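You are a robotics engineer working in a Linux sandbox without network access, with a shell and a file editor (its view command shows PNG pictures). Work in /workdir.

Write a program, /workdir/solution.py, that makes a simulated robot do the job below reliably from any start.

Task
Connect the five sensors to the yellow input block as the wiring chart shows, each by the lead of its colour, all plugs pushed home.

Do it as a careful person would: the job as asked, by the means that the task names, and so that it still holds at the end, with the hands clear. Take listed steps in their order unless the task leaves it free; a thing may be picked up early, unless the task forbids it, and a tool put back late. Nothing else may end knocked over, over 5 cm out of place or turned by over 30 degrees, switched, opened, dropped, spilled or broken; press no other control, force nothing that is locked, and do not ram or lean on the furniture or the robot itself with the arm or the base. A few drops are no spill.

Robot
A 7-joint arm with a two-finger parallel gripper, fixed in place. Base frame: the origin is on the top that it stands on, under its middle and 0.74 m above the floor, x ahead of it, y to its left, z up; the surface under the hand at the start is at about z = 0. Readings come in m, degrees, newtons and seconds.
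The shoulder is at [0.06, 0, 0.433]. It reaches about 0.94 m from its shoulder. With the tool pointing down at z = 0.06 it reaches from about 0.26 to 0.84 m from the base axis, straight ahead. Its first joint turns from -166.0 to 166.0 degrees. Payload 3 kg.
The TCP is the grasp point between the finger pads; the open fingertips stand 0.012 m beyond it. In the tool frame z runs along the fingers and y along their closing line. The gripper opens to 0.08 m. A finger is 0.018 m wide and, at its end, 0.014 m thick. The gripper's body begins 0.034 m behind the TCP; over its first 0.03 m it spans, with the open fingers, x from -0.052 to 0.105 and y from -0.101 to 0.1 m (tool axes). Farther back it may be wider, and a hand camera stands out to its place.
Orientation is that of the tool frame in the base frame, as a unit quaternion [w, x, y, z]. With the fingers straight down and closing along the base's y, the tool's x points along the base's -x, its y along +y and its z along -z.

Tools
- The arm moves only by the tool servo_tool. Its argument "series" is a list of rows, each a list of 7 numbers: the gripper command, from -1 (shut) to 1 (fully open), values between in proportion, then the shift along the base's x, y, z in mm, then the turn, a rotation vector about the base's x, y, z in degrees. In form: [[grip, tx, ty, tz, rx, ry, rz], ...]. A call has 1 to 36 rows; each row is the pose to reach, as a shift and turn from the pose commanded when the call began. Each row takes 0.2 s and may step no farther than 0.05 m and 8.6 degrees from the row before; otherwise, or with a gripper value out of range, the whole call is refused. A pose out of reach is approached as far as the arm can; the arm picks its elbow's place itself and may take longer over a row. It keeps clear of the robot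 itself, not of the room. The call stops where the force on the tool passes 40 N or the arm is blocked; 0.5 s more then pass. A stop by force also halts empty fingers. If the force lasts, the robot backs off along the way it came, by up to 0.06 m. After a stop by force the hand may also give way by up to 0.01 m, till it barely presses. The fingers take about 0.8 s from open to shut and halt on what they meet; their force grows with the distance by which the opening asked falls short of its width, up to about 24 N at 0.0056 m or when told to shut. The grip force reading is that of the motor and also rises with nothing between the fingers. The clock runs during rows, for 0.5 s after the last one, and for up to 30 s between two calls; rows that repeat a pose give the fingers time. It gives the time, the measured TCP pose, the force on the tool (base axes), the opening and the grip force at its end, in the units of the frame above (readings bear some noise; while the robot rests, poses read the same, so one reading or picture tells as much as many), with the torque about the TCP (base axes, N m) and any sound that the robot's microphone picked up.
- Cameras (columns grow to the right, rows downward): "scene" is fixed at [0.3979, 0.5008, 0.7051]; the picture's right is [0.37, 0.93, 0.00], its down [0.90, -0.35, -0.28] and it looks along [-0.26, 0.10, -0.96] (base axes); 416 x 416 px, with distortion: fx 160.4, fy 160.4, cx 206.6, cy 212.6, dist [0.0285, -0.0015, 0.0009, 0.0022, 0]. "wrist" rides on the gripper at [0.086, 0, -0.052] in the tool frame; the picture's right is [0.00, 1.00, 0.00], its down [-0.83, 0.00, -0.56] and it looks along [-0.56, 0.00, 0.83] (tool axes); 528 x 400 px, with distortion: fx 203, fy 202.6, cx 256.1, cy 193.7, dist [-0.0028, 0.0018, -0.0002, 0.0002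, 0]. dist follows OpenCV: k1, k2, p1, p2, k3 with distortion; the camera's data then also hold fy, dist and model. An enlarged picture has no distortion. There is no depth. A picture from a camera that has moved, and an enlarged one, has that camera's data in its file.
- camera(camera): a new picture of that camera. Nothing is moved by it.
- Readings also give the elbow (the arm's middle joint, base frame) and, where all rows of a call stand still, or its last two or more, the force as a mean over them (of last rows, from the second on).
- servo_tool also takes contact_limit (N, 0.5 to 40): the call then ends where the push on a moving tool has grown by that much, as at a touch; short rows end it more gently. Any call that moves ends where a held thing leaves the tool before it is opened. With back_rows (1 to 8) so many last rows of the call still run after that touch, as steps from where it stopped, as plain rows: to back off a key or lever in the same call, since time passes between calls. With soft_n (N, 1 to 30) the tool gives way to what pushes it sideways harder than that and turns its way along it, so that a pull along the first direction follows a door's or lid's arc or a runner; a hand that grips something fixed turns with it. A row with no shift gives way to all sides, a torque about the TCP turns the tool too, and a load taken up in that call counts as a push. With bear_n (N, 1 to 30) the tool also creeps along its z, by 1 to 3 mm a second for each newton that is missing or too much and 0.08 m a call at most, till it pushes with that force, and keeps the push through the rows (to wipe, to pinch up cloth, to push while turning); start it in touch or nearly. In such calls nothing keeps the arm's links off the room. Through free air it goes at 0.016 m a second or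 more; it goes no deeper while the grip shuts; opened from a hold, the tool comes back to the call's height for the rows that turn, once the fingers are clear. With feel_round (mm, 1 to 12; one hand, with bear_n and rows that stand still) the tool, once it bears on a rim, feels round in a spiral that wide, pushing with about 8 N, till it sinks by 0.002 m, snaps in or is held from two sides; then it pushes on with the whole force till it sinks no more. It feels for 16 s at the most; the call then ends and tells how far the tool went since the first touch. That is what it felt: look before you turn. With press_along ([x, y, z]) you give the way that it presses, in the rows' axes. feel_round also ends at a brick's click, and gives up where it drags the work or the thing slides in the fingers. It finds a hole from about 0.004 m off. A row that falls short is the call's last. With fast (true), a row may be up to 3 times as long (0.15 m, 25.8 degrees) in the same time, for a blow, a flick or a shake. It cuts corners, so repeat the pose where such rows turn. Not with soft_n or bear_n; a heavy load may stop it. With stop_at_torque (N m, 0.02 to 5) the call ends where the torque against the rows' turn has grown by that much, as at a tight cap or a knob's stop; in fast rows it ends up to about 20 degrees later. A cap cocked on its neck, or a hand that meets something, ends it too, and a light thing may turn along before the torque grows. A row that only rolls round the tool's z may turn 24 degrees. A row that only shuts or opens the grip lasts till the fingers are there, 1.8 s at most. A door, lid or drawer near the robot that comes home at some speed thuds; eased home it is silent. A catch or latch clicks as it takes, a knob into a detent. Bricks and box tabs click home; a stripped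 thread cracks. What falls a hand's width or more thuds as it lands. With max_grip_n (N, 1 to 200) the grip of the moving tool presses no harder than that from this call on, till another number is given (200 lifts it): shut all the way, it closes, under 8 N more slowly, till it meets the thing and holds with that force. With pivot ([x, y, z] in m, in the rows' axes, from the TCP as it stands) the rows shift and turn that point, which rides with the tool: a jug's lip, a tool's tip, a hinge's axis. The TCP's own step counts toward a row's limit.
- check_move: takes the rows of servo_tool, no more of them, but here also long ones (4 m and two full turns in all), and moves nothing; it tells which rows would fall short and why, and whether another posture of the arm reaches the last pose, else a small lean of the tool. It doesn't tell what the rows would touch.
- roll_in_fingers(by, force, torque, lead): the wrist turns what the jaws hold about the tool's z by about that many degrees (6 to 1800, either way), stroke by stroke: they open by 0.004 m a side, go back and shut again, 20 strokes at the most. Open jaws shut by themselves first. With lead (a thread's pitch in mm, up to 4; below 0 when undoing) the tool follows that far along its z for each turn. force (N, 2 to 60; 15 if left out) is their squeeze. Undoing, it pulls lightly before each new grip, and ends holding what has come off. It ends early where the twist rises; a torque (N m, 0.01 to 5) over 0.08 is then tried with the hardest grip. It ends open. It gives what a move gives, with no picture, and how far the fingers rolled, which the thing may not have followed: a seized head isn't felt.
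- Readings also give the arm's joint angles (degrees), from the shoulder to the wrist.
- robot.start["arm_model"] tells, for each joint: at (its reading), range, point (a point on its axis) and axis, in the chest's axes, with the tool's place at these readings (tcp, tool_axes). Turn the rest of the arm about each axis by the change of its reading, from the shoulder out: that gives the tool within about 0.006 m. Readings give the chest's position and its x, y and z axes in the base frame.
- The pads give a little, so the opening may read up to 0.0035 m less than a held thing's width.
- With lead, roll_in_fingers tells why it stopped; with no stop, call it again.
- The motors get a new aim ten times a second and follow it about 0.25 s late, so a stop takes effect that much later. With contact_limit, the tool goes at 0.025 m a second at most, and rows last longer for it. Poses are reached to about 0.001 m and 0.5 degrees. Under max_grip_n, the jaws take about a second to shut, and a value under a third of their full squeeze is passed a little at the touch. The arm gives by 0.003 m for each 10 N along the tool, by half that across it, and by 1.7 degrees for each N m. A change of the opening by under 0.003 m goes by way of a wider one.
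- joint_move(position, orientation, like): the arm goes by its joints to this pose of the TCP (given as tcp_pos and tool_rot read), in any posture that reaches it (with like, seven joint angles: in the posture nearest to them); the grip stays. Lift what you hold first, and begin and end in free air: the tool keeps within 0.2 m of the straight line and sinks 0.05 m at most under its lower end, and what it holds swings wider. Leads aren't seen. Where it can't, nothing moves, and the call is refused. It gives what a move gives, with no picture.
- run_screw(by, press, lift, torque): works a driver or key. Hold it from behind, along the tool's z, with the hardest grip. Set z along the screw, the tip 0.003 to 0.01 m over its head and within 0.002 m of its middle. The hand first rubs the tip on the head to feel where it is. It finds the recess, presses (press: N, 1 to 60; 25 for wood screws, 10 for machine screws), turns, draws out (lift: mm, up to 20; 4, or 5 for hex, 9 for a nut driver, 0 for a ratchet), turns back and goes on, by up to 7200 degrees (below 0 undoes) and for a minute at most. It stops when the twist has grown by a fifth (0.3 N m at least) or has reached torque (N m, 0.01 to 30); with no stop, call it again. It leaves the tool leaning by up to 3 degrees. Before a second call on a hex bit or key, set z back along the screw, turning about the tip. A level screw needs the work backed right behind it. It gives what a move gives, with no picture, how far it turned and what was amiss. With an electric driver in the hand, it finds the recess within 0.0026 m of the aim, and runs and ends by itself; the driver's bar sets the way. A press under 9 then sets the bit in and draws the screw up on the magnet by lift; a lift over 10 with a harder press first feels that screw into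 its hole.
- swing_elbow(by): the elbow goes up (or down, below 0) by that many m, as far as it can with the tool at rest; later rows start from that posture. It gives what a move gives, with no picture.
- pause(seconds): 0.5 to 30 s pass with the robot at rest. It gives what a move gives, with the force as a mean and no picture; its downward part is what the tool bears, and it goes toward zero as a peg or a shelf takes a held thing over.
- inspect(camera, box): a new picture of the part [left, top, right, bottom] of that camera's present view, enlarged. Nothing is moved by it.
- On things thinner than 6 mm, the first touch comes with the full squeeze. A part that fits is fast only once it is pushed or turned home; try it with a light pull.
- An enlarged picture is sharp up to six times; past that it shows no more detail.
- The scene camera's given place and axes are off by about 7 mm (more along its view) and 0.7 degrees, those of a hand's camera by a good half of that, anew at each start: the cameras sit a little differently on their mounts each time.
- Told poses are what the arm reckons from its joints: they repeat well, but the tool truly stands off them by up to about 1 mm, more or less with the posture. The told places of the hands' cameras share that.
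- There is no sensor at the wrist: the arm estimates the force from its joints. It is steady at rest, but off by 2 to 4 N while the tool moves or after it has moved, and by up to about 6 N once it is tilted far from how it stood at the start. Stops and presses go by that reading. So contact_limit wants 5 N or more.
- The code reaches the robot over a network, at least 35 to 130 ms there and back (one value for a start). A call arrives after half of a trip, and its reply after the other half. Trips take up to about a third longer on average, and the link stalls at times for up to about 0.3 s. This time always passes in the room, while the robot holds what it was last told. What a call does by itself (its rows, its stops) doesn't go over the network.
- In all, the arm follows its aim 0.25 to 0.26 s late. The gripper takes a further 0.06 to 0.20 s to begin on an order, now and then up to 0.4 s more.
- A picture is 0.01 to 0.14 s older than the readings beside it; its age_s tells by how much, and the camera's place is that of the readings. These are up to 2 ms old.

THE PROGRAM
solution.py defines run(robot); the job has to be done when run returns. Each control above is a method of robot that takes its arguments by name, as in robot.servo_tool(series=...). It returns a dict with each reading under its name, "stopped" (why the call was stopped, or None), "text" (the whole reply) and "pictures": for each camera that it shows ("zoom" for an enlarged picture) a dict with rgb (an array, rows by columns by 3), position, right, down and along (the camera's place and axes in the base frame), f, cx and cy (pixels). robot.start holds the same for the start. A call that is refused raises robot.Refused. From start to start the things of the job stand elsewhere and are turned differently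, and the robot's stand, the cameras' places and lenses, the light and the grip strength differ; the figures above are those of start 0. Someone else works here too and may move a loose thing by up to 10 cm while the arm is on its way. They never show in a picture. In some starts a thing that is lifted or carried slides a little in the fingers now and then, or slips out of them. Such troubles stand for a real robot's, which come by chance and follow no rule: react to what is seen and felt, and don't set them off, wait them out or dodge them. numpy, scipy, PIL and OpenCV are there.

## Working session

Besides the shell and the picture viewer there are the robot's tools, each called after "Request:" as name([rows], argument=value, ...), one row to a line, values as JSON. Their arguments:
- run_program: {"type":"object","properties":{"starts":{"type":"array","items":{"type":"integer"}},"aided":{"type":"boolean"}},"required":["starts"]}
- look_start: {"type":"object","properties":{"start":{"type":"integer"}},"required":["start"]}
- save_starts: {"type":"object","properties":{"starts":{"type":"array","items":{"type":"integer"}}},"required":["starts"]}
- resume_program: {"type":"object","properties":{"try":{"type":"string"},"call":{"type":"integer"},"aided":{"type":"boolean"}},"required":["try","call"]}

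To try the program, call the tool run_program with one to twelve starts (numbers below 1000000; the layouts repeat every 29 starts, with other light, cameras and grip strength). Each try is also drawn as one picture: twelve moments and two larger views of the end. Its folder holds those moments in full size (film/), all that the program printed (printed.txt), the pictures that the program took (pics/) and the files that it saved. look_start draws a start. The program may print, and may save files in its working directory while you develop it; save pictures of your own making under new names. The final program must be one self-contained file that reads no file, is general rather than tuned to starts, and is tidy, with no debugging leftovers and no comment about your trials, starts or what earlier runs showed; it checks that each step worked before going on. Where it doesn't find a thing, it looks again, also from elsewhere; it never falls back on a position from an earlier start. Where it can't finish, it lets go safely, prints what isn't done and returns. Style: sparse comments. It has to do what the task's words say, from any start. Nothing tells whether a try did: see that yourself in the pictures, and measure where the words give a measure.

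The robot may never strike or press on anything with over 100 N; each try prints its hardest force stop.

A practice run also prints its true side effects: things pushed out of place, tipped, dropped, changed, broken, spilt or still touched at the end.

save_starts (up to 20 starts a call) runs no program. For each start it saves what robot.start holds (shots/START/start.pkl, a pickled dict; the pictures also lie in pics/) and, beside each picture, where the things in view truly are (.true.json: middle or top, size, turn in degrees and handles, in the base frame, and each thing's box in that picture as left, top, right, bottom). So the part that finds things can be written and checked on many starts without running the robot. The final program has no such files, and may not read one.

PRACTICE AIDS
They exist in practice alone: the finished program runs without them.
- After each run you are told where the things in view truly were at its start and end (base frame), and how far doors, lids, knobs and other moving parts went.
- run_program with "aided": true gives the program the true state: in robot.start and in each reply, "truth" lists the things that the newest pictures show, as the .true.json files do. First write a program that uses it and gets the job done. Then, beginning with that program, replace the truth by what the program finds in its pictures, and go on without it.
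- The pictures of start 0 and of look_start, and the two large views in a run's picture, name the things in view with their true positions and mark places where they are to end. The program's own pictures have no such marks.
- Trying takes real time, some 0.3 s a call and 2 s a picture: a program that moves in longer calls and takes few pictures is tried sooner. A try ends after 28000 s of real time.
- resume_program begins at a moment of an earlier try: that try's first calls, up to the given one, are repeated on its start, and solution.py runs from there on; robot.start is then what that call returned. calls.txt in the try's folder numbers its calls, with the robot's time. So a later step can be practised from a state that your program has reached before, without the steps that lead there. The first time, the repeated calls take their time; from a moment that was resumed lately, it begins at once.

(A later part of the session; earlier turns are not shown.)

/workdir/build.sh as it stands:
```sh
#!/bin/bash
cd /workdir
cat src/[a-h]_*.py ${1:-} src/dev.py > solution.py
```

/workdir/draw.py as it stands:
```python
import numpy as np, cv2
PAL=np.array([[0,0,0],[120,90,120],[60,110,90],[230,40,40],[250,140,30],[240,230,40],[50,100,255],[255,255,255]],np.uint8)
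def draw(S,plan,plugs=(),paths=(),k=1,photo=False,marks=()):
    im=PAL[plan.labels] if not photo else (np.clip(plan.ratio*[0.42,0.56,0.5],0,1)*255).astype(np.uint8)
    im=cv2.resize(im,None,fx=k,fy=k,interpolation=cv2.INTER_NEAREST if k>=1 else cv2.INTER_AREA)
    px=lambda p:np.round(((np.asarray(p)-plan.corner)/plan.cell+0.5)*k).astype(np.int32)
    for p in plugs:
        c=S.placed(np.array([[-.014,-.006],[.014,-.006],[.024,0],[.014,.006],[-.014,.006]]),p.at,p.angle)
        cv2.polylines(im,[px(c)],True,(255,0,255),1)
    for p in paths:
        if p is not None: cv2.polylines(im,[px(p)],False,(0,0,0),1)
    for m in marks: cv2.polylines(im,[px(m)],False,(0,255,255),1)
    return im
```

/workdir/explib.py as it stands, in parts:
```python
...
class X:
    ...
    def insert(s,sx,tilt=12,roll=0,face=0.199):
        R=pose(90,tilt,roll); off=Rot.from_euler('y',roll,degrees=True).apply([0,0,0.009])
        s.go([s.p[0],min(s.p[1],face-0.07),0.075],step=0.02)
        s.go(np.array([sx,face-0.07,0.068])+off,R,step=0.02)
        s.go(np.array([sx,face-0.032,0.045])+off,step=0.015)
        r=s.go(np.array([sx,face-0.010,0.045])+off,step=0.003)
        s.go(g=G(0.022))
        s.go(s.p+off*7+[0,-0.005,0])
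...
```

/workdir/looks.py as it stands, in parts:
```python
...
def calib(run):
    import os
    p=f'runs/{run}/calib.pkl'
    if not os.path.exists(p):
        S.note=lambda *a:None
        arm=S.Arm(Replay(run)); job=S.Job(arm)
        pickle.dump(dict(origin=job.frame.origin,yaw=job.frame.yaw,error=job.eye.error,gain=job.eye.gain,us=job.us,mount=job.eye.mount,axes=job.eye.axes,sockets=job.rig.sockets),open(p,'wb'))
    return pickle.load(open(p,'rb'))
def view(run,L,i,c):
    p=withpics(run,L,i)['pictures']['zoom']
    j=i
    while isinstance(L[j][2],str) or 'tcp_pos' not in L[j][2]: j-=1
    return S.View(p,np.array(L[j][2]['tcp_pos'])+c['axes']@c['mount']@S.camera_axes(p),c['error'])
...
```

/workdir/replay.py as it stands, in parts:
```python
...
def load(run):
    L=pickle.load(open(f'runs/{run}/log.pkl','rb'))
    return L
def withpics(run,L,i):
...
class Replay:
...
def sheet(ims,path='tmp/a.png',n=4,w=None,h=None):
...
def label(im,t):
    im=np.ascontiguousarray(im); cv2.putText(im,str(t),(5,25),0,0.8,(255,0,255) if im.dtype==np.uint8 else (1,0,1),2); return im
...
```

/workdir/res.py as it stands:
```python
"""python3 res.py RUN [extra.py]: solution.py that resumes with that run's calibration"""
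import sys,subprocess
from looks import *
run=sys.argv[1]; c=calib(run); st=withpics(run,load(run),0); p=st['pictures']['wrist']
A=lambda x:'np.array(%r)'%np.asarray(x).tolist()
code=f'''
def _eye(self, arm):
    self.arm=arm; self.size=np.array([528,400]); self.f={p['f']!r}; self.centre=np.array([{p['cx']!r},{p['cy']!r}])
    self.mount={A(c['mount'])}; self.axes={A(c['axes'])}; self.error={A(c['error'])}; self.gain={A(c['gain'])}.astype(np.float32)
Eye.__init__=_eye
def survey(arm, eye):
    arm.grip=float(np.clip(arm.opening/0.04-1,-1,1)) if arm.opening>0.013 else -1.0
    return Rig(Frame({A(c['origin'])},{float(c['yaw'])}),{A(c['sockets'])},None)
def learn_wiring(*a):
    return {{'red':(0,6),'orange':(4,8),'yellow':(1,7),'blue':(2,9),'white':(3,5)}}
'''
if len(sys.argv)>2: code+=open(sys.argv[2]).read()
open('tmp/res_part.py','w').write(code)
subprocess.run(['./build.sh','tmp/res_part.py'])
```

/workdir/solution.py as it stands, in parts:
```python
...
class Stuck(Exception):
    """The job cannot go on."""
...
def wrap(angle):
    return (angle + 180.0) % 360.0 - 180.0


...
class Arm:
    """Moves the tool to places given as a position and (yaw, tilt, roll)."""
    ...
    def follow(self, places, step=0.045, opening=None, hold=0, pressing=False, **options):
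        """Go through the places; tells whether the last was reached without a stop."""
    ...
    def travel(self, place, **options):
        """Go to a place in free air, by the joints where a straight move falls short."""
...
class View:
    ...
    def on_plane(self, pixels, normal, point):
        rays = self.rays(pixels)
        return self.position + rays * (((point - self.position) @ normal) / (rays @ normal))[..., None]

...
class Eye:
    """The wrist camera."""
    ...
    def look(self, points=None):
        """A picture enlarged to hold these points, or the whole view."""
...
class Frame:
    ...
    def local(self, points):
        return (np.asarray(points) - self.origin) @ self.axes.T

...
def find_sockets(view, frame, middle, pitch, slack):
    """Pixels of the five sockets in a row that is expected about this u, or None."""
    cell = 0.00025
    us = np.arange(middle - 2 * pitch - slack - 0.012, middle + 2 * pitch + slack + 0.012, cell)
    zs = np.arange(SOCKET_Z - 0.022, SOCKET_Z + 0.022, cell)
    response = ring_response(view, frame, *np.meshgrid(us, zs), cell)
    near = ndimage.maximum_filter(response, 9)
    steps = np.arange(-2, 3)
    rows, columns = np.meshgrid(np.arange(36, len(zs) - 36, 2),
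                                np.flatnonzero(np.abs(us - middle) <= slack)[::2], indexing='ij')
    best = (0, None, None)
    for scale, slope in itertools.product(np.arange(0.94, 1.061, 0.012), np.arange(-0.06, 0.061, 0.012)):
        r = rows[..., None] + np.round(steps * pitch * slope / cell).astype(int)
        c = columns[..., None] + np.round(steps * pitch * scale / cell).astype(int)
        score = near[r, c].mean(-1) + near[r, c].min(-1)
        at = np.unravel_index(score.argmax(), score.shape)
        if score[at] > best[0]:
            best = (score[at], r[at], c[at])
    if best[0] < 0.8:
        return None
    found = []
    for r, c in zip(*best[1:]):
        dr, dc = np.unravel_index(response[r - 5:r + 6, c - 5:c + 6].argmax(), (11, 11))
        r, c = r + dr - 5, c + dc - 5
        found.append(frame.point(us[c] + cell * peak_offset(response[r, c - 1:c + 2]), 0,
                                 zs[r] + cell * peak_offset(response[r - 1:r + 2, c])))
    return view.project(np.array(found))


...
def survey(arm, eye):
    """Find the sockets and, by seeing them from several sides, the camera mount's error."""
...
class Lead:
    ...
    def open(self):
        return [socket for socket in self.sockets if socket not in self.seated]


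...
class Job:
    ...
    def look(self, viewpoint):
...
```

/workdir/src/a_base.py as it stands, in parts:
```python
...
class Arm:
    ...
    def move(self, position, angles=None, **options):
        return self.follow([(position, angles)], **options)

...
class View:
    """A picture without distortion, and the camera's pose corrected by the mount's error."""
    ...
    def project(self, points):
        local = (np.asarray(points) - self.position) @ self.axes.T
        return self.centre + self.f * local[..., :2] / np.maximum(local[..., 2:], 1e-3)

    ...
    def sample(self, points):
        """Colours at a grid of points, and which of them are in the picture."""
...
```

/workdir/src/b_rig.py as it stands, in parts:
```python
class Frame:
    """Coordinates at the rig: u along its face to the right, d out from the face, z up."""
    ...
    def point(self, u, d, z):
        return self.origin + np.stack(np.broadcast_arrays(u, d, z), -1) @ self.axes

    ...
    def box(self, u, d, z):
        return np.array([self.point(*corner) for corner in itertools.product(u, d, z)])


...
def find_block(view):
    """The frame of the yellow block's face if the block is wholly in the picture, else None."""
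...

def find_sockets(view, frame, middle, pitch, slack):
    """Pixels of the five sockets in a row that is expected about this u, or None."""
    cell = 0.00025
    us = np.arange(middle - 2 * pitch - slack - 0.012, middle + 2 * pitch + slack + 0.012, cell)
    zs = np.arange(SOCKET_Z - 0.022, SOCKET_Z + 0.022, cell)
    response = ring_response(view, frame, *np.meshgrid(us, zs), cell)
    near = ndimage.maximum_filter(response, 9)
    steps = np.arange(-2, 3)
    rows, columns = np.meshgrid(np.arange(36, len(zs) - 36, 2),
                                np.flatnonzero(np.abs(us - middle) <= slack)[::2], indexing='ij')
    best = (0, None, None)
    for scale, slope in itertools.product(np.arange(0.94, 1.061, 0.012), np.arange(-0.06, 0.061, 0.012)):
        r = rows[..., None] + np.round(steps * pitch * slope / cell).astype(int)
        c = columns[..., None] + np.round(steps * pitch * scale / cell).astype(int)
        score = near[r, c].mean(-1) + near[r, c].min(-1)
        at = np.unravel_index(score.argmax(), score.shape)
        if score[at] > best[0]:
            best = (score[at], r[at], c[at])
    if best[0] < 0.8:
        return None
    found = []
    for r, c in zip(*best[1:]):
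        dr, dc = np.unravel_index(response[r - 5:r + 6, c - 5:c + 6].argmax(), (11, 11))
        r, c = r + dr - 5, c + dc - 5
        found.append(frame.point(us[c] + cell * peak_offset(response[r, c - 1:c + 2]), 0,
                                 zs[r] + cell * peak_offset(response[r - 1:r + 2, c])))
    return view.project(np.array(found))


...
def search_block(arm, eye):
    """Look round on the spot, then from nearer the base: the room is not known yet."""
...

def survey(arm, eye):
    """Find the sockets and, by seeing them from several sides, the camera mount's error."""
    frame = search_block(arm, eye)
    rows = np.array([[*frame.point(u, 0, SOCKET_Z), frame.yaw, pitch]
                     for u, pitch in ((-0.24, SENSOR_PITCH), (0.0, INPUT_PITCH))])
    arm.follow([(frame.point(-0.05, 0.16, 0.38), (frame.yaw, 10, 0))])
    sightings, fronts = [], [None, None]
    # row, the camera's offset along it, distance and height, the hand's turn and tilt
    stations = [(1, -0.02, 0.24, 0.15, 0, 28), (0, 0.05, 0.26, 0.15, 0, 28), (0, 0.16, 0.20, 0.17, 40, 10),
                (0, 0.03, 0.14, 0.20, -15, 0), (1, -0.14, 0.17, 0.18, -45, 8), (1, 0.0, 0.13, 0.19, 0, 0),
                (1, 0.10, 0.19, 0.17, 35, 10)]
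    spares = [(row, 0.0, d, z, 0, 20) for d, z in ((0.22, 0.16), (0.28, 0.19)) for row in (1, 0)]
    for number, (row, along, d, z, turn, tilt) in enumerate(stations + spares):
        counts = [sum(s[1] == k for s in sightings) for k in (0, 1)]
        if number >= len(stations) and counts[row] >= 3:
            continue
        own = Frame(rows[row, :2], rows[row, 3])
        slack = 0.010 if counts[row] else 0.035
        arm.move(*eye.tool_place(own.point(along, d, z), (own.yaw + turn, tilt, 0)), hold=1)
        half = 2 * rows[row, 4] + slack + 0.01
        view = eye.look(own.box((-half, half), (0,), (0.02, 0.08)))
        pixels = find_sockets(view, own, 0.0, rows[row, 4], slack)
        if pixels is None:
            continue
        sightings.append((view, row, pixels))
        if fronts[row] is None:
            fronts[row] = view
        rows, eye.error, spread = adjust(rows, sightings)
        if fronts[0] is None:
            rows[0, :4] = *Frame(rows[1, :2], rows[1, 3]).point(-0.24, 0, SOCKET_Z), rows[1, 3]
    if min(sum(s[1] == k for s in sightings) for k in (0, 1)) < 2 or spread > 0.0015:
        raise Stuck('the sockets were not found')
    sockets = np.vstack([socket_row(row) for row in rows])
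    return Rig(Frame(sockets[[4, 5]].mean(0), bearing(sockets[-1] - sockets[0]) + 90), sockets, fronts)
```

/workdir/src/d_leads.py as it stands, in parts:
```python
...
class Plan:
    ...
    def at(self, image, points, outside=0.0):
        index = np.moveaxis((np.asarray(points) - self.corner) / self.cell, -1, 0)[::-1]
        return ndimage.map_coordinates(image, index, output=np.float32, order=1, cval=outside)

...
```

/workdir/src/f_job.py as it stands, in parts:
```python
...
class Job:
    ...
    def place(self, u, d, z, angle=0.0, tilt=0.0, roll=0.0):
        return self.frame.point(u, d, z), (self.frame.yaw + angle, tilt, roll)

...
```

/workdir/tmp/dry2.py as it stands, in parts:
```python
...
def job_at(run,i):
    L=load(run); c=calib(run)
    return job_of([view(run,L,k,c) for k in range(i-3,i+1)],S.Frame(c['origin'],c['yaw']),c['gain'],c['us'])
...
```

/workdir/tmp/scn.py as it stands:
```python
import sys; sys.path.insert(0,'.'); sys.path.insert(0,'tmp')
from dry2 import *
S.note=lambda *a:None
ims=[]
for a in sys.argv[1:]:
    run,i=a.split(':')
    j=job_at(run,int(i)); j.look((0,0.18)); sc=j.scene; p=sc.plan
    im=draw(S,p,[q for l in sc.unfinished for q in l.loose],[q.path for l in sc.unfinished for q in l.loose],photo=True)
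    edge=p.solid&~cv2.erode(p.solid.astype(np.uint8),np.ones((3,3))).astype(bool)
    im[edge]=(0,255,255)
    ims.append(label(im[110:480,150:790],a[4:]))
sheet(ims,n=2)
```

View /workdir/tmp/a.png

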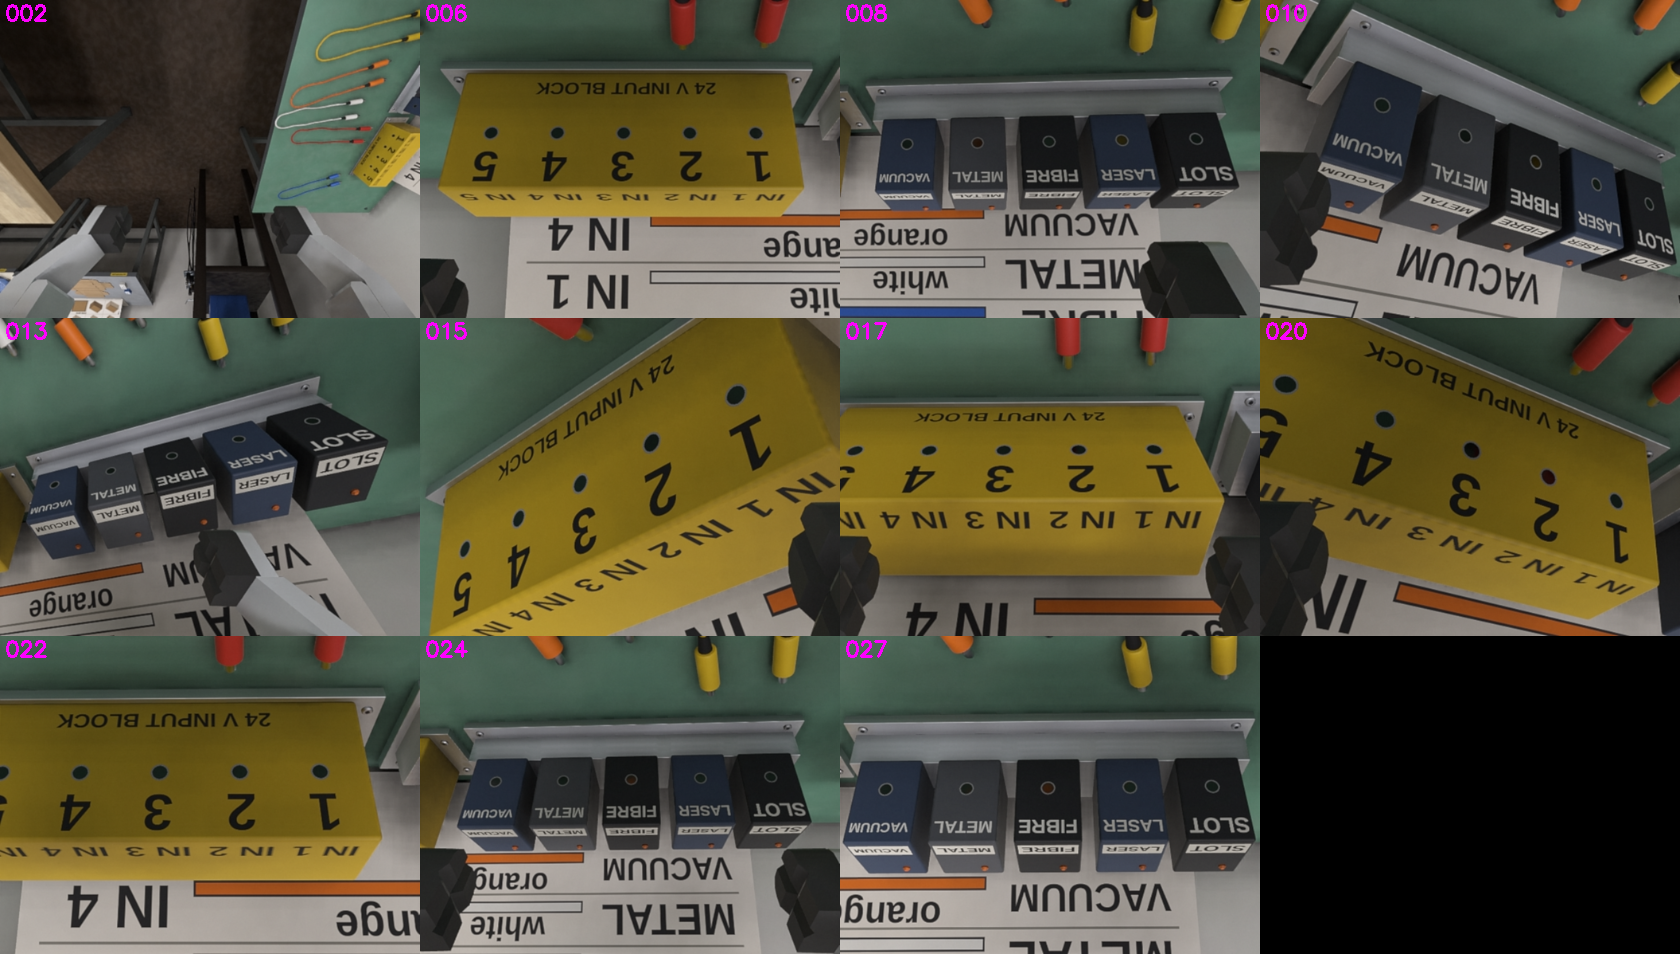

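```bash
cd /workdir && cat replay.py | head -50; cat > tmp/sv.py <<'EOF'
import sys; sys.path.insert(0,'.')
import solution as S, numpy as np
from replay import *
S.note=lambda *a:None
fs,ad,fb=S.find_sockets,S.adjust,S.find_block
def f1(view,frame,m,p,slack):
    r=fs(view,frame,m,p,slack); print(' find',p,slack,None if r is None else np.round(frame.local(view.on_plane(r,frame.axes[1],frame.origin))[:,[0,2]]*1000).astype(int).tolist()); return r
def f2(rows,s):
    r=ad(rows,s); print('   rows',np.round(r[0][:,[0,1,3]],3).tolist(),'err',np.round(r[1],4),'spread',round(r[2],5)); return r
def f3(v):
    r=fb(v); print('block',None if r is None else (np.round(r.origin,3),round(r.yaw,1))); return r
S.find_sockets,S.adjust,S.find_block=f1,f2,f3
arm=S.Arm(Replay(sys.argv[1])); eye=S.Eye(arm)
try: S.survey(arm,eye)
except S.Stuck as e: print(e)
EOF
python3 tmp/sv.py 030_start73
```

```text
import glob,pickle,cv2,numpy as np,importlib,sys
class End(BaseException): pass
def load(run):
    L=pickle.load(open(f'runs/{run}/log.pkl','rb'))
    return L
def withpics(run,L,i):
    r=L[i][2]
    if isinstance(r,str): return r
    r=dict(r); pics={}
    for k,p in r['pictures'].items():
        p=dict(p)
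        files=sorted(glob.glob(f'runs/{run}/pics/*_{k}.png'),key=lambda f:int(f.split('/')[-1].split('_')[0]))
        n=sum(1 for e in L[i:] if not isinstance(e[2],str) and k in e[2]['pictures'])
        p['rgb']=cv2.imread(files[-n] if k=='zoom' else files[0])[...,::-1].copy(); pics[k]=p
    r['pictures']=pics
    return r
class Replay:
    class Refused(Exception): pass
    def __init__(s,run,stop=None):
        s.run=run; s.L=load(run); s.i=0; s.start=withpics(run,s.L,0); s.stop=stop
    def __getattr__(s,name):
        def call(**kw):
            s.i+=1
            if s.i>=len(s.L) or (s.stop and s.i>s.stop): raise End()
            if s.L[s.i][0]!=name: print('diverged at',s.i,name,s.L[s.i][0]); raise End()
            r=withpics(s.run,s.L,s.i)
            if isinstance(r,str): raise s.Refused(r)
            return r
        return call
def pics(run):
    L=load(run)
    return [(i,withpics(run,L,i)['pictures']['zoom']) for i in range(len(L)) if L[i][0]=='inspect']
def sheet(ims,path='tmp/a.png',n=4,w=None,h=None):
    w=w or max(a.shape[1] for a in ims); h=h or max(a.shape[0] for a in ims)
    out=[]
    for a in ims:
        if a.dtype!=np.uint8: a=(np.clip(a,0,1)*255).astype(np.uint8)
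        if a.ndim==2: a=np.dstack([a]*3)
        k=min(w/a.shape[1],h/a.shape[0])
        if k<1: a=cv2.resize(a,None,fx=k,fy=k,interpolation=cv2.INTER_AREA)
        im=np.zeros((h,w,3),np.uint8); a=a[:h,:w]; im[:a.shape[0],:a.shape[1]]=a; out.append(im)
    n=min(n,len(out))
    while len(out)%n: out.append(out[0]*0)
    cv2.imwrite(path,np.vstack([np.hstack(out[i:i+n]) for i in range(0,len(out),n)])[...,::-1])
def label(im,t):
    im=np.ascontiguousarray(im); cv2.putText(im,str(t),(5,25),0,0.8,(255,0,255) if im.dtype==np.uint8 else (1,0,1),2); return im
if __name__=='__main__':
    P=pics(sys.argv[1]); a,b=(int(sys.argv[2]),int(sys.argv[3])) if len(sys.argv)>3 else (0,10000)
    sheet([label(p['rgb'][::-1,::-1],i) for i,p in P if a<=i<=b],w=396,h=300,n=5)
block (array([0.572, 0.167, 0.   ]), np.float64(90.7))
 find 0.035 0.035 [[-70, 48], [-33, 49], [3, 49], [40, 52], [80, 49]]
   rows [[0.332, 0.164, 90.719], [0.572, 0.153, 87.432]] err [-0.     -0.007   0.0027 -0.0061 -0.0082 -0.0314] spread 0.0008
 find 0.045 0.035 None
 find 0.045 0.035 None
 find 0.045 0.035 None
 find 0.03500208752557848 0.01 [[-71, 35], [-34, 35], [3, 35], [39, 35], [75, 35]]
   rows [[0.333, 0.163, 87.432], [0.553, 0.158, 89.683]] err [ 0.0183 -0.0098  0.004   0.0135 -0.0135 -0.0182] spread 0.00084
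 find 0.03501939940720462 0.01 None
 find 0.03501939940720462 0.01 None
 find 0.03501939940720462 0.01 [[-73, 33], [-35, 32], [2, 32], [40, 31], [78, 30]]
   rows [[0.313, 0.159, 89.683], [0.575, 0.149, 87.963]] err [-0.      0.0046  0.0026 -0.0183  0.0019 -0.0168] spread 0.00437
 find 0.045 0.035 [[-97, 39], [-48, 39], [1, 39], [49, 39], [96, 39]]
   rows [[0.332, 0.145, 89.321], [0.572, 0.151, 88.977]] err [ 0.0028  0.0028  0.0055 -0.0121  0.0032 -0.0071] spread 0.00372
 find 0.045021381823298755 0.01 [[-91, 45], [-46, 45], [0, 45], [45, 45], [90, 45]]
   rows [[0.332, 0.145, 89.167], [0.572, 0.151, 89.036]] err [ 0.0046  0.0012  0.0062 -0.0054  0.0084 -0.0088] spread 0.00327
the sockets were not found
```

```bash
cd /workdir && cat > tmp/sv2.py <<'EOF'
import sys,glob; sys.path.insert(0,'.')
import numpy as np, importlib.util
src=open('solution.py').read().replace("    if best[0] < 0.8:\n","    SC.append(round(float(best[0]),2))\n    if best[0] < 0.8:\n")
import types
S=types.ModuleType('S'); sys.modules['S']=S; exec(src,S.__dict__)
from replay import *
S.note=lambda *a:None
fb=S.find_block
B=[]
def f3(v):
    r=fb(v); B.append(r); return r
S.find_block=f3
for run in sorted(glob.glob('runs/024*')+glob.glob('runs/030*')):
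    run=run[5:]; S.SC=[]
    arm=S.Arm(Replay(run)); eye=S.Eye(arm)
    try:
        rig=S.survey(arm,eye); e=np.round((B[-1].local(rig.sockets[7]))[:2]*1000), round(S.wrap(rig.frame.yaw-B[-1].yaw),1)
    except (S.Stuck,End) as x: e=str(x)
    print(run,e,S.SC)
EOF
python3 tmp/sv2.py
```

```text
024_start30 (array([ 4., -1.]), np.float64(-0.6)) [2.8, 2.38, 2.49, 2.4, 2.98, 2.85, 2.83]
024_start38 (array([-6.,  0.]), np.float64(-0.2)) [2.6, 2.36, 2.33, 2.39, 2.86, 2.78, 2.89]
024_start41 (array([ 3., -3.]), np.float64(0.4)) [2.58, 2.47, 2.46, 2.44, 2.69, 2.59, 2.56]
024_start44 (array([ 8., -4.]), np.float64(-0.3)) [2.58, 2.15, 2.2, 2.33, 2.73, 2.63, 2.58]
024_start46 (array([ 1., -2.]), np.float64(-0.9)) [2.93, 2.33, 2.25, 2.35, 2.7, 2.74, 2.77]
024_start48 (array([-12.,  -5.]), np.float64(0.9)) [3.27, 2.39, 2.29, 2.47, 2.71, 2.75, 2.7]
024_start49 (array([4., 3.]), np.float64(0.5)) [2.7, 2.45, 2.47, 2.37, 3.05, 2.95, 3.03]
024_start51 (array([-1., -1.]), np.float64(-1.1)) [3.06, 2.38, 2.17, 2.43, 2.87, 2.83, 2.9]
024_start53 (array([1., 5.]), np.float64(0.4)) [2.36, 2.33, 2.15, 2.38, 2.77, 2.68, 2.78]
024_start54 (array([-3., -1.]), np.float64(0.7)) [2.82, 2.39, 2.2, 2.41, 2.54, 2.51, 2.42]
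024_start55 (array([4., 1.]), np.float64(-0.3)) [2.79, 2.26, 2.26, 2.37, 2.79, 2.69, 2.81]
024_start56 (array([ 2., -4.]), np.float64(0.7)) [2.5, 1.9, 2.39, 2.35, 2.54, 2.48, 2.51]
030_start57 (array([0., 4.]), np.float64(0.1)) [2.5, 2.36, 2.38, 2.44, 2.96, 2.94, 2.89]
030_start61 (array([-11.,   2.]), np.float64(-1.6)) [3.17, 2.1, 2.26, 2.28, 3.0, 2.8, 2.98]
030_start63 (array([-6.,  5.]), np.float64(-0.5)) [2.48, 2.06, 1.83, 2.26, 2.65, 2.6, 2.81]
030_start64 (array([-9.,  4.]), np.float64(-0.2)) [2.14, 1.96, 1.72, 2.17, 2.26, 2.21, 2.26]
030_start66 (array([ 6., -2.]), np.float64(-0.5)) [2.54, 2.44, 2.39, 2.51, 2.69, 2.73, 2.76]
030_start69 (array([-1., -1.]), np.float64(-0.7)) [2.83, 2.23, 2.19, 2.37, 2.71, 2.7, 2.69]
030_start70 (array([-1.,  2.]), np.float64(0.0)) [2.89, 2.2, 2.06, 2.33, 2.87, 2.74, 2.82]
030_start73 the sockets were not found [0.9, 0.69, 0.64, 0.75, 2.29, 0.59, 0.61, 1.82, 1.11, 1.55]
030_start77 (array([-1., -1.]), np.float64(-0.9)) [2.93, 1.95, 2.06, 2.39, 2.73, 2.78, 2.82]
030_start78 (array([ 2., -2.]), np.float64(0.4)) [2.9, 2.34, 2.36, 2.43, 2.76, 2.78, 2.77]
030_start83 (array([-17.,  -3.]), np.float64(0.5)) [2.95, 2.25, 2.4, 2.33, 2.99, 2.94, 2.92]
030_start85 (array([-11.,  -1.]), np.float64(0.1)) [2.76, 2.26, 2.25, 2.38, 2.83, 2.81, 2.82]
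```

```bash
cd /workdir && python3 - <<'EOF'
def sub(f,a,b):
    s=open(f).read(); assert s.count(a)==1,(f,a,s.count(a)); open(f,'w').write(s.replace(a,b))
B='src/b_rig.py'
sub(B,"np.arange(0.94, 1.061, 0.012), np.arange(-0.06, 0.061, 0.012)","np.arange(0.904, 1.097, 0.012), np.arange(-0.06, 0.061, 0.012)")
sub(B,"us = np.arange(middle - 2 * pitch - slack - 0.012, middle + 2 * pitch + slack + 0.012, cell)","us = np.arange(-2.2 * pitch - slack - 0.005, 2.2 * pitch + slack + 0.005, cell)")
sub(B,'''def find_sockets(view, frame, middle, pitch, slack):
    """Pixels of the five sockets in a row that is expected about this u, or None."""''','''def find_sockets(view, frame, pitch, slack):
    """Pixels of the five sockets in a row that is expected about the frame's origin, or None."""''')
sub(B,"np.abs(us - middle) <= slack","np.abs(us) <= slack")
sub(B,"if best[0] < 0.8:","if best[0] < 1.15:")
sub(B,"find_sockets(view, own, 0.0, rows[row, 4], slack)","find_sockets(view, own, rows[row, 4], slack)")
sub(B,'''def survey(arm, eye):
    """Find the sockets and, by seeing them from several sides, the camera mount's error."""
    frame = search_block(arm, eye)
''','''def measure_rig(arm, eye, frame):
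    """Find the sockets and, by seeing them from several sides, the camera mount's error; None where that fails."""
''')
sub(B,'''    arm.follow([(frame.point(-0.05, 0.16, 0.38), (frame.yaw, 10, 0))])
''','')
sub(B,'''    if min(sum(s[1] == k for s in sightings) for k in (0, 1)) < 2 or spread > 0.0015:
        raise Stuck('the sockets were not found')
''','''    if min(sum(s[1] == k for s in sightings) for k in (0, 1)) < 2 or spread > 0.001:
        return None
''')
sub(B,'''90), sockets, fronts)
''','''90), sockets, fronts)


def survey(arm, eye):
    frame = search_block(arm, eye)
    for u, d, z in ((-0.05, 0.16, 0.36), (0.0, 0.12, 0.30), (-0.1, 0.2, 0.30)):
        arm.travel((frame.point(u, d, z), (frame.yaw, 10, 0)), hold=1)
        frame = find_block(eye.look()) or frame
        rig = measure_rig(arm, eye, frame)
        if rig is not None:
            return rig
        eye.error = np.zeros(6)
    raise Stuck('the sockets were not found')
''')
EOF
python3 tmp/scn.py 030_start78:24 030_start78:205 030_start78:222 030_start78:251 2>&1 | tail -3; python3 - <<'EOF'
import glob,sys
sys.path.insert(0,'/workdir')
import solution as S, numpy as np
from replay import *
S.note=lambda *a:None
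ad=S.adjust; sp=[]
def f2(r,s):
    x=ad(r,s); sp.append(x[2]); return x
S.adjust=f2
out=[]
for run in sorted(glob.glob('runs/024*')+glob.glob('runs/030*')):
    arm=S.Arm(Replay(run[5:])); eye=S.Eye(arm)
    try: S.survey(arm,eye)
    except BaseException: pass
    out.append(round(sp[-1]*1000,2))
print(out)
EOF
```

```text
[0.13, 0.1, 0.12, 0.07, 0.09, 0.13, 0.1, 0.09, 0.12, 0.08, 0.06, 0.11, 0.15, 0.19, 0.12, 0.09, 0.12, 0.07, 0.11, 3.27, 0.14, 0.08, 0.07, 0.15]
```

View /workdir/tmp/a.png

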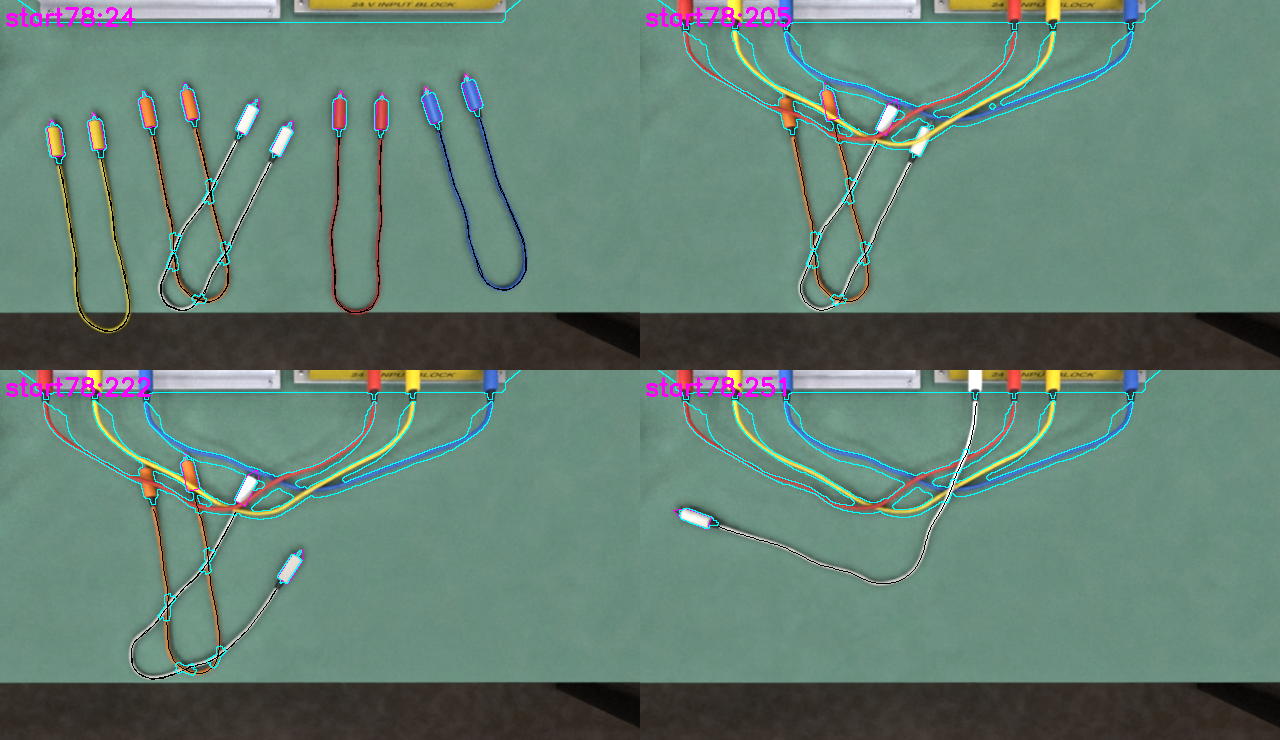

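```bash
cd /workdir && ls runs/030_start78/film; sed -n '222,248p' runs/030_start78/calls.txt | tr '\n' ';'; python3 - <<'EOF'
import sys; sys.path.insert(0,'.')
from looks import *
run='030_start78'; L=load(run); c=calib(run); fr=S.Frame(c['origin'],c['yaw'])
ims=[]
for i in (24,205,222):
    u,d=np.meshgrid(np.arange(-0.18,-0.02,0.0003),np.arange(0.17,0.32,0.0003))
    v=view(run,L,i-2,c); rgb,seen=v.sample(fr.point(u,d,0.004))
    ims.append(label(rgb,i))
sheet(ims,n=3)
for i in range(223,247):
    r=L[i][2]
    if isinstance(r,dict) and 'tcp_pos' in r: print(i,L[i][0],np.round(fr.local(r['tcp_pos'])*1000),r['contact_force'],r['opening'],r.get('heard'))
EOF
```

```text
00_0s.png
01_25s.png
02_44s.png
03_66s.png
04_87s.png
05_112s.png
06_134s.png
07_168s.png
08_213s.png
09_264s.png
10_313s.png
11_367s.png
222 260.7 s inspect;223 262.3 s check_move;224 264.4 s servo_tool;225 264.5 s inspect;226 264.6 s check_move;227 266.0 s servo_tool;228 267.5 s servo_tool;229 268.5 s servo_tool;230 270.2 s servo_tool;231 272.6 s servo_tool;232 273.4 s swing_elbow;233 275.9 s servo_tool;234 277.1 s swing_elbow;235 280.7 s servo_tool;236 282.4 s servo_tool;237 286.0 s servo_tool;238 286.0 s check_move;239 288.6 s servo_tool;240 290.1 s servo_tool;241 291.9 s servo_tool;242 293.2 s servo_tool;243 294.1 s servo_tool;244 295.3 s servo_tool;245 296.2 s servo_tool;246 298.0 s servo_tool;247 299.6 s servo_tool;248 299.6 s inspect;224 servo_tool [ -3. 191.  74.] [-1.7, -0.3, -0.2] 0.0237 None
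227 servo_tool [ -3. 191.  25.] [-0.6, 1.2, -0.6] 0.0206 None
228 servo_tool [ -3. 191.  14.] [-0.9, 1.7, -0.5] 0.0206 None
229 servo_tool [ -3. 191.  15.] [-0.7, 1.4, -0.4] 0.0105 None
230 servo_tool [ -3. 191. 140.] [-0.8, 1.4, -1.5] 0.0105 None
231 servo_tool [-46. 186. 360.] [0.0, 1.4, 0.0] 0.0105 None
232 swing_elbow [-46. 186. 360.] [0.2, 0.9, 0.4] 0.0105 None
233 servo_tool [-46. 187. 470.] [-0.7, 1.2, -0.3] 0.0105 None
234 swing_elbow [-46. 187. 470.] [-0.6, 0.8, -0.9] 0.0105 thud, thud
235 servo_tool [-208.  140.  470.] [-0.6, 1.8, 0.4] 0.0105 None
236 servo_tool [-189.  136.  395.] [0.0, 1.6, -0.5] 0.0105 None
237 servo_tool [  3. 140. 170.] [-0.8, 0.4, -0.6] 0.0105 None
239 servo_tool [40. 34. 54.] [0.3, 1.3, -0.2] 0.0105 None
240 servo_tool [40. 21. 53.] [4.4, -6.6, 1.0] 0.0105 None
241 servo_tool [40. 16. 53.] [14.0, -19.3, 5.0] 0.0105 snap
242 servo_tool [40. 16. 53.] [1.2, -0.6, -0.1] 0.0105 None
243 servo_tool [39. 16. 53.] [-1.0, 0.3, 0.0] 0.0204 None
244 servo_tool [40. 16. 76.] [-0.6, 2.8, -0.8] 0.0204 None
245 servo_tool [40. 16. 76.] [-0.3, 2.3, -0.3] 0.0445 None
246 servo_tool [ 40. 139. 150.] [-0.4, 1.7, -1.1] 0.0445 None
```

View /workdir/tmp/a.png

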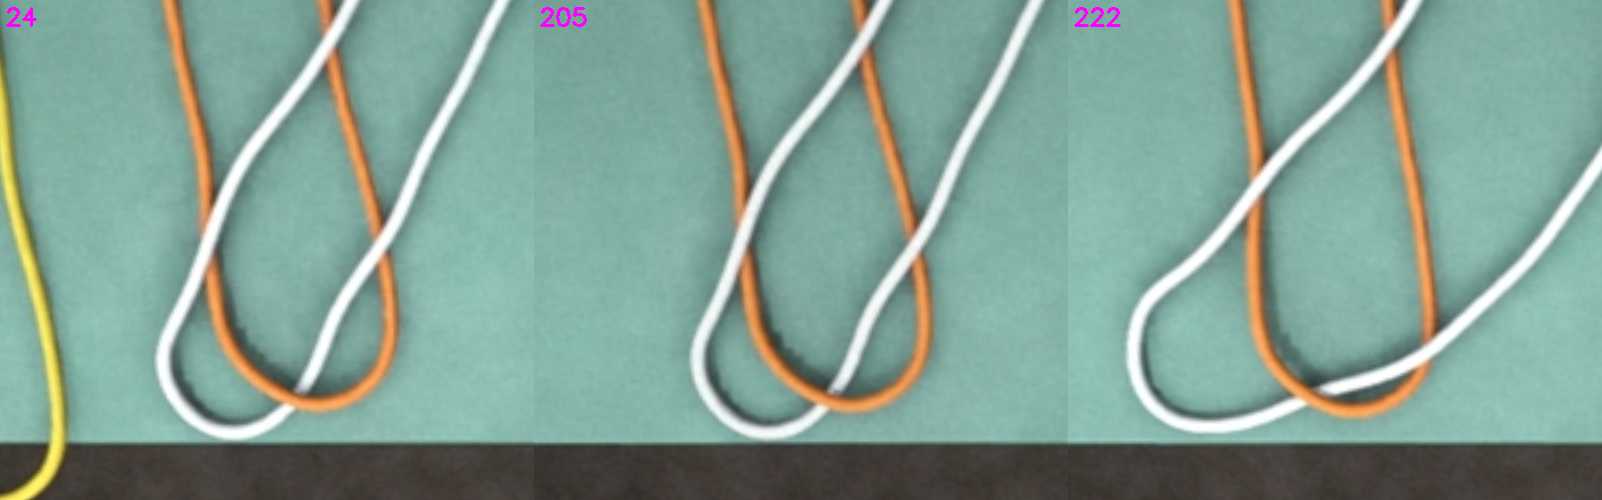

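```bash
cd /workdir && cat tmp/dry2.py | head -40; cat > tmp/links.py <<'EOF'
import sys,glob,re; sys.path.insert(0,'.'); sys.path.insert(0,'tmp')
from dry2 import *
from scipy import ndimage
S.note=lambda *a:None
seen={}
for run in sorted(glob.glob('runs/0[123]*'),reverse=True):
    run=run[5:]; k=int(run.split('start')[1])%29
    if k in seen or run[:3] not in ('030','024','021','018','016','017','015'): continue
    try:
        i=int([l for l in open(f'runs/{run}/notes.txt') if ' look ' in l][0].split()[0])
        j=job_at(run,i); j.look((0,0.18))
    except BaseException as e: continue
    sc=j.scene; p=sc.plan; out=[]
    for l in sc.unfinished:
        if l.path is None: continue
        fine=np.vstack([np.linspace(a,b,5,endpoint=False) for a,b in zip(l.path[:-1],l.path[1:])])
        for m in sc.unfinished:
            if m is l: continue
            mask=ndimage.binary_opening(p.mask(m.colour),np.ones((2,2)))
            n=ndimage.label(p.at(mask,fine)>0.5)[1]
            if n: out.append(f'{l.colour[0]}<{m.colour[0]}x{n}')
    seen[k]=1; print(k,run,i,out)
EOF
python3 tmp/links.py 2>&1 | sort -n
```

```text
import sys,time; sys.path.insert(0,'.')
import solution as S, numpy as np, pickle
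from looks import *
S.note=lambda *a:print('   ',*a)
class FakeArm:
    reply={'joint angles':[0]*7}; aim=np.array([0.4,0,0.3])
    def follow(s,*a,**k): return True
    travel=follow
    def unwind(s): pass
    def repose(s,*a,**k): return True
    def reaches(s,p): return True
class FakeEye:
    def __init__(s,views,gain): s.views=list(views); s.gain=gain
    def tool_place(s,*a): return None
    def look(s,*a): s.views.append(s.views.pop(0)); return s.views[-1]
def job_of(views,frame,gain,us):
    j=S.Job.__new__(S.Job); j.arm=FakeArm(); j.eye=FakeEye(views,gain); j.frame=frame; j.us=us
    j.wiring={'red':(0,6),'orange':(4,8),'yellow':(1,7),'blue':(2,9),'white':(3,5)}
    j.setbacks=dict.fromkeys(S.COLOURS,0); j.balks=dict.fromkeys(S.COLOURS,0); j.random=np.random.default_rng(0)
    j.connect=lambda lead,plug,grasp,socket,spot:print('    CONNECT',lead.colour,np.round(plug.at*1000),'gap',grasp.gap,'side',S.handedness(plug.path),socket,None if spot is None else np.round(spot*1000))
    j.move_lead=lambda lead,sh:print('    DRAG',lead.colour,sh.grasp.index,np.round(sh.grasp.at*1000),np.round(sh.to*1000),round(sh.lift,3),round(sh.merit,1))
    return j
def job_at(run,i):
    L=load(run); c=calib(run)
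    return job_of([view(run,L,k,c) for k in range(i-3,i+1)],S.Frame(c['origin'],c['yaw']),c['gain'],c['us'])
if __name__=='__main__':
  if len(sys.argv)>1:
    for i in sys.argv[2:]:
        t=time.time(); j=job_at(sys.argv[1],int(i)); j.look((0,0.18)); j.step()
  else:
    D=pickle.load(open('tmp/tops.pkl','rb'))
    for run,o in D.items():
        print(run); t=time.time()
        j=job_of([S.View(p,np.array(p['position']),o['error']) for p in o['pics']],S.Frame(o['origin'],o['yaw']),o['gain'],np.r_[-0.22+0.045*np.arange(5),0.04+0.035*np.arange(5)])
        S.note=lambda *a:None
        j.look((0,0.18)); j.step(); print('   ',round(time.time()-t,1))
0 021_start0 24 ['o<wx1', 'w<ox1']
1 024_start30 24 ['b<rx4']
2 018_start2 26 ['o<wx1', 'w<ox1']
3 030_start61 25 []
4 021_start4 24 ['r<wx1', 'w<rx1']
5 030_start63 25 []
6 030_start64 24 ['o<wx1', 'y<ox1', 'w<ox1']
7 021_start7 24 []
8 030_start66 25 []
9 024_start38 24 []
10 021_start10 24 []
11 030_start69 24 ['w<ox2']
12 030_start70 24 ['r<wx3']
13 021_start13 26 ['o<yx1']
14 021_start14 24 []
15 024_start44 24 []
16 018_start16 24 ['r<wx1', 'o<yx1', 'w<rx1']
17 024_start46 24 ['r<bx2', 'y<ox2']
18 018_start18 24 ['o<yx1', 'y<ox2', 'y<wx2']
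19 030_start77 25 ['o<yx1', 'y<ox3']
20 030_start78 24 ['o<wx3', 'w<ox1']
21 018_start21 24 ['y<ox2']
22 024_start51 26 []
23 018_start23 24 []
24 024_start53 24 ['o<yx3', 'w<rx2']
25 030_start83 24 ['o<wx1', 'w<ox1']
26 024_start55 24 ['y<ox1']
27 030_start85 25 ['r<wx3']
28 030_start57 24 ['o<wx2']
```

```bash
cd /workdir && cat > tmp/ex2.py <<'EOF'
def _work(self):
    arm=self.arm; arm.grip=-1.0
    self.n=0
    def snap():
        c=arm.robot.start['pictures'].get('scene')
        arm.robot.inspect(camera='scene',box=BOX)
    u,d,z=self.frame.local(arm.aim)
    arm.move(self.frame.point(u,d,0.14),step=0.025); snap()
    a=np.array([u,d,0.14]); b=np.array([-0.046,0.186,0.36])
    for k in (0.33,0.66,1):
        arm.move(*self.place(*(a+(b-a)*k),-33+16*k),step=0.025); snap()
    for z in (0.39,0.42,0.445,0.47):
        arm.move(*self.place(b[0],b[1],z,-17),step=0.012); snap(); print(z,arm.sounds)
Job.work=_work
Job.retire=lambda s:None
Job.report=lambda s:None
EOF
python3 - <<'EOF'
import sys; sys.path.insert(0,'.')
from looks import *
run='030_start78'; L=load(run); c=calib(run); fr=S.Frame(c['origin'],c['yaw'])
p=withpics(run,L,0)['pictures']['scene']; v=S.View(p,np.array(p['position']),np.zeros(6))
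px=v.project(fr.box((-0.25,0.1),(0.03,0.42),(0,0.2))); print(px.min(0),px.max(0),fr.local(p['position']))
lo,hi=px.min(0),px.max(0); m=(lo+hi)/2; h=(hi-lo).max()/2
open('tmp/ex2.py','a').write('BOX=%r\n'%[int(x) for x in (*(m-h),*(m+h))])
EOF
tail -1 tmp/ex2.py; python3 res.py 030_start78 tmp/ex2.py
```

```text
[ 64.10205005 148.7911646 ] [182.73694908 224.8610553 ] [-0.81369067  0.76229286  0.548     ]
BOX=[64, 127, 182, 246]
```

Request:
resume_program(try="030_start78", call=229)

```text
start 78: the program ran to its end; ended at 279 s after 16 calls; force stops 0; side effects: white lead b is still touched; picture: runs/031_start78/film.png
truly, at the start (base frame, m): red lead middle [0.461, 0.363, 0.002]; red plug middle [0.367, 0.431, 0.006], turned 43.0 degrees; red plug middle [0.398, 0.46, 0.006], turned 43.0 degrees; yellow lead middle [0.29, 0.161, 0.002]; yellow plug middle [0.186, 0.211, 0.006], turned 54.0 degrees; yellow plug middle [0.211, 0.245, 0.006], turned 54.0 degrees; blue lead middle [0.54, 0.468, 0.002]; blue plug middle [0.429, 0.501, 0.006], turned 63.0 degrees; blue plug middle [0.448, 0.538, 0.006], turned 63.0 degrees; white lead middle [0.359, 0.257, 0.005]; white plug middle [0.305, 0.362, 0.006], turned 19.0 degrees; white plug middle [0.345, 0.371, 0.006], turned 18.0 degrees; orange lead middle [0.338, 0.251, 0.003]; orange plug middle [0.231, 0.296, 0.006], turned 57.0 degrees; orange plug middle [0.255, 0.331, 0.006], turned 58.0 degrees; wiring chart middle [0.155, 0.553, 0.145], turned 45.0 degrees
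truly, at the end (base frame, m): red lead middle [0.271, 0.354, 0.024]; red plug middle [0.113, 0.304, 0.045], turned 45.0 degrees; red plug middle [0.321, 0.513, 0.045], turned 45.0 degrees; yellow lead middle [0.301, 0.382, 0.023]; yellow plug middle [0.145, 0.336, 0.045], turned 45.0 degrees; yellow plug middle [0.346, 0.538, 0.045], turned 45.0 degrees; blue lead middle [0.334, 0.43, 0.024]; blue plug middle [0.177, 0.368, 0.045], turned 46.0 degrees; blue plug middle [0.396, 0.587, 0.045], turned 45.0 degrees; white lead middle [0.382, 0.265, 0.289]; white plug middle [0.369, 0.27, 0.081], turned -162.0 degrees; white plug middle [0.356, 0.309, 0.462], turned 28.0 degrees; orange lead middle [0.385, 0.247, 0.132]; orange plug middle [0.345, 0.265, 0.022], turned -52.0 degrees; orange plug middle [0.372, 0.235, 0.021], turned -56.0 degrees
0.39 []
0.42 []
0.445 []
0.47 []
setbacks [0.0, 0.0, 0.0, 0.0, 0.0]
```

```bash
cd /workdir && cat > tmp/zs.py <<'EOF'
import cv2,glob,numpy as np,sys
fs=sorted(glob.glob(f'runs/{sys.argv[1]}/pics/*zoom.png'))[-int(sys.argv[2]):]
ims=[]
for f in fs:
    im=cv2.imread(f); im=cv2.resize(im,(420,420*im.shape[0]//im.shape[1])); cv2.putText(im,f[-12:-9],(5,20),0,0.7,(255,0,255),2)
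    o=np.zeros((420,420,3),np.uint8); o[:im.shape[0]]=im; ims.append(o)
while len(ims)%4: ims.append(ims[0]*0)
cv2.imwrite('tmp/a.png',np.vstack([np.hstack(ims[i:i+4]) for i in range(0,len(ims),4)]))
EOF
python3 tmp/zs.py 031_start78 8
```

```text
(no output)
```

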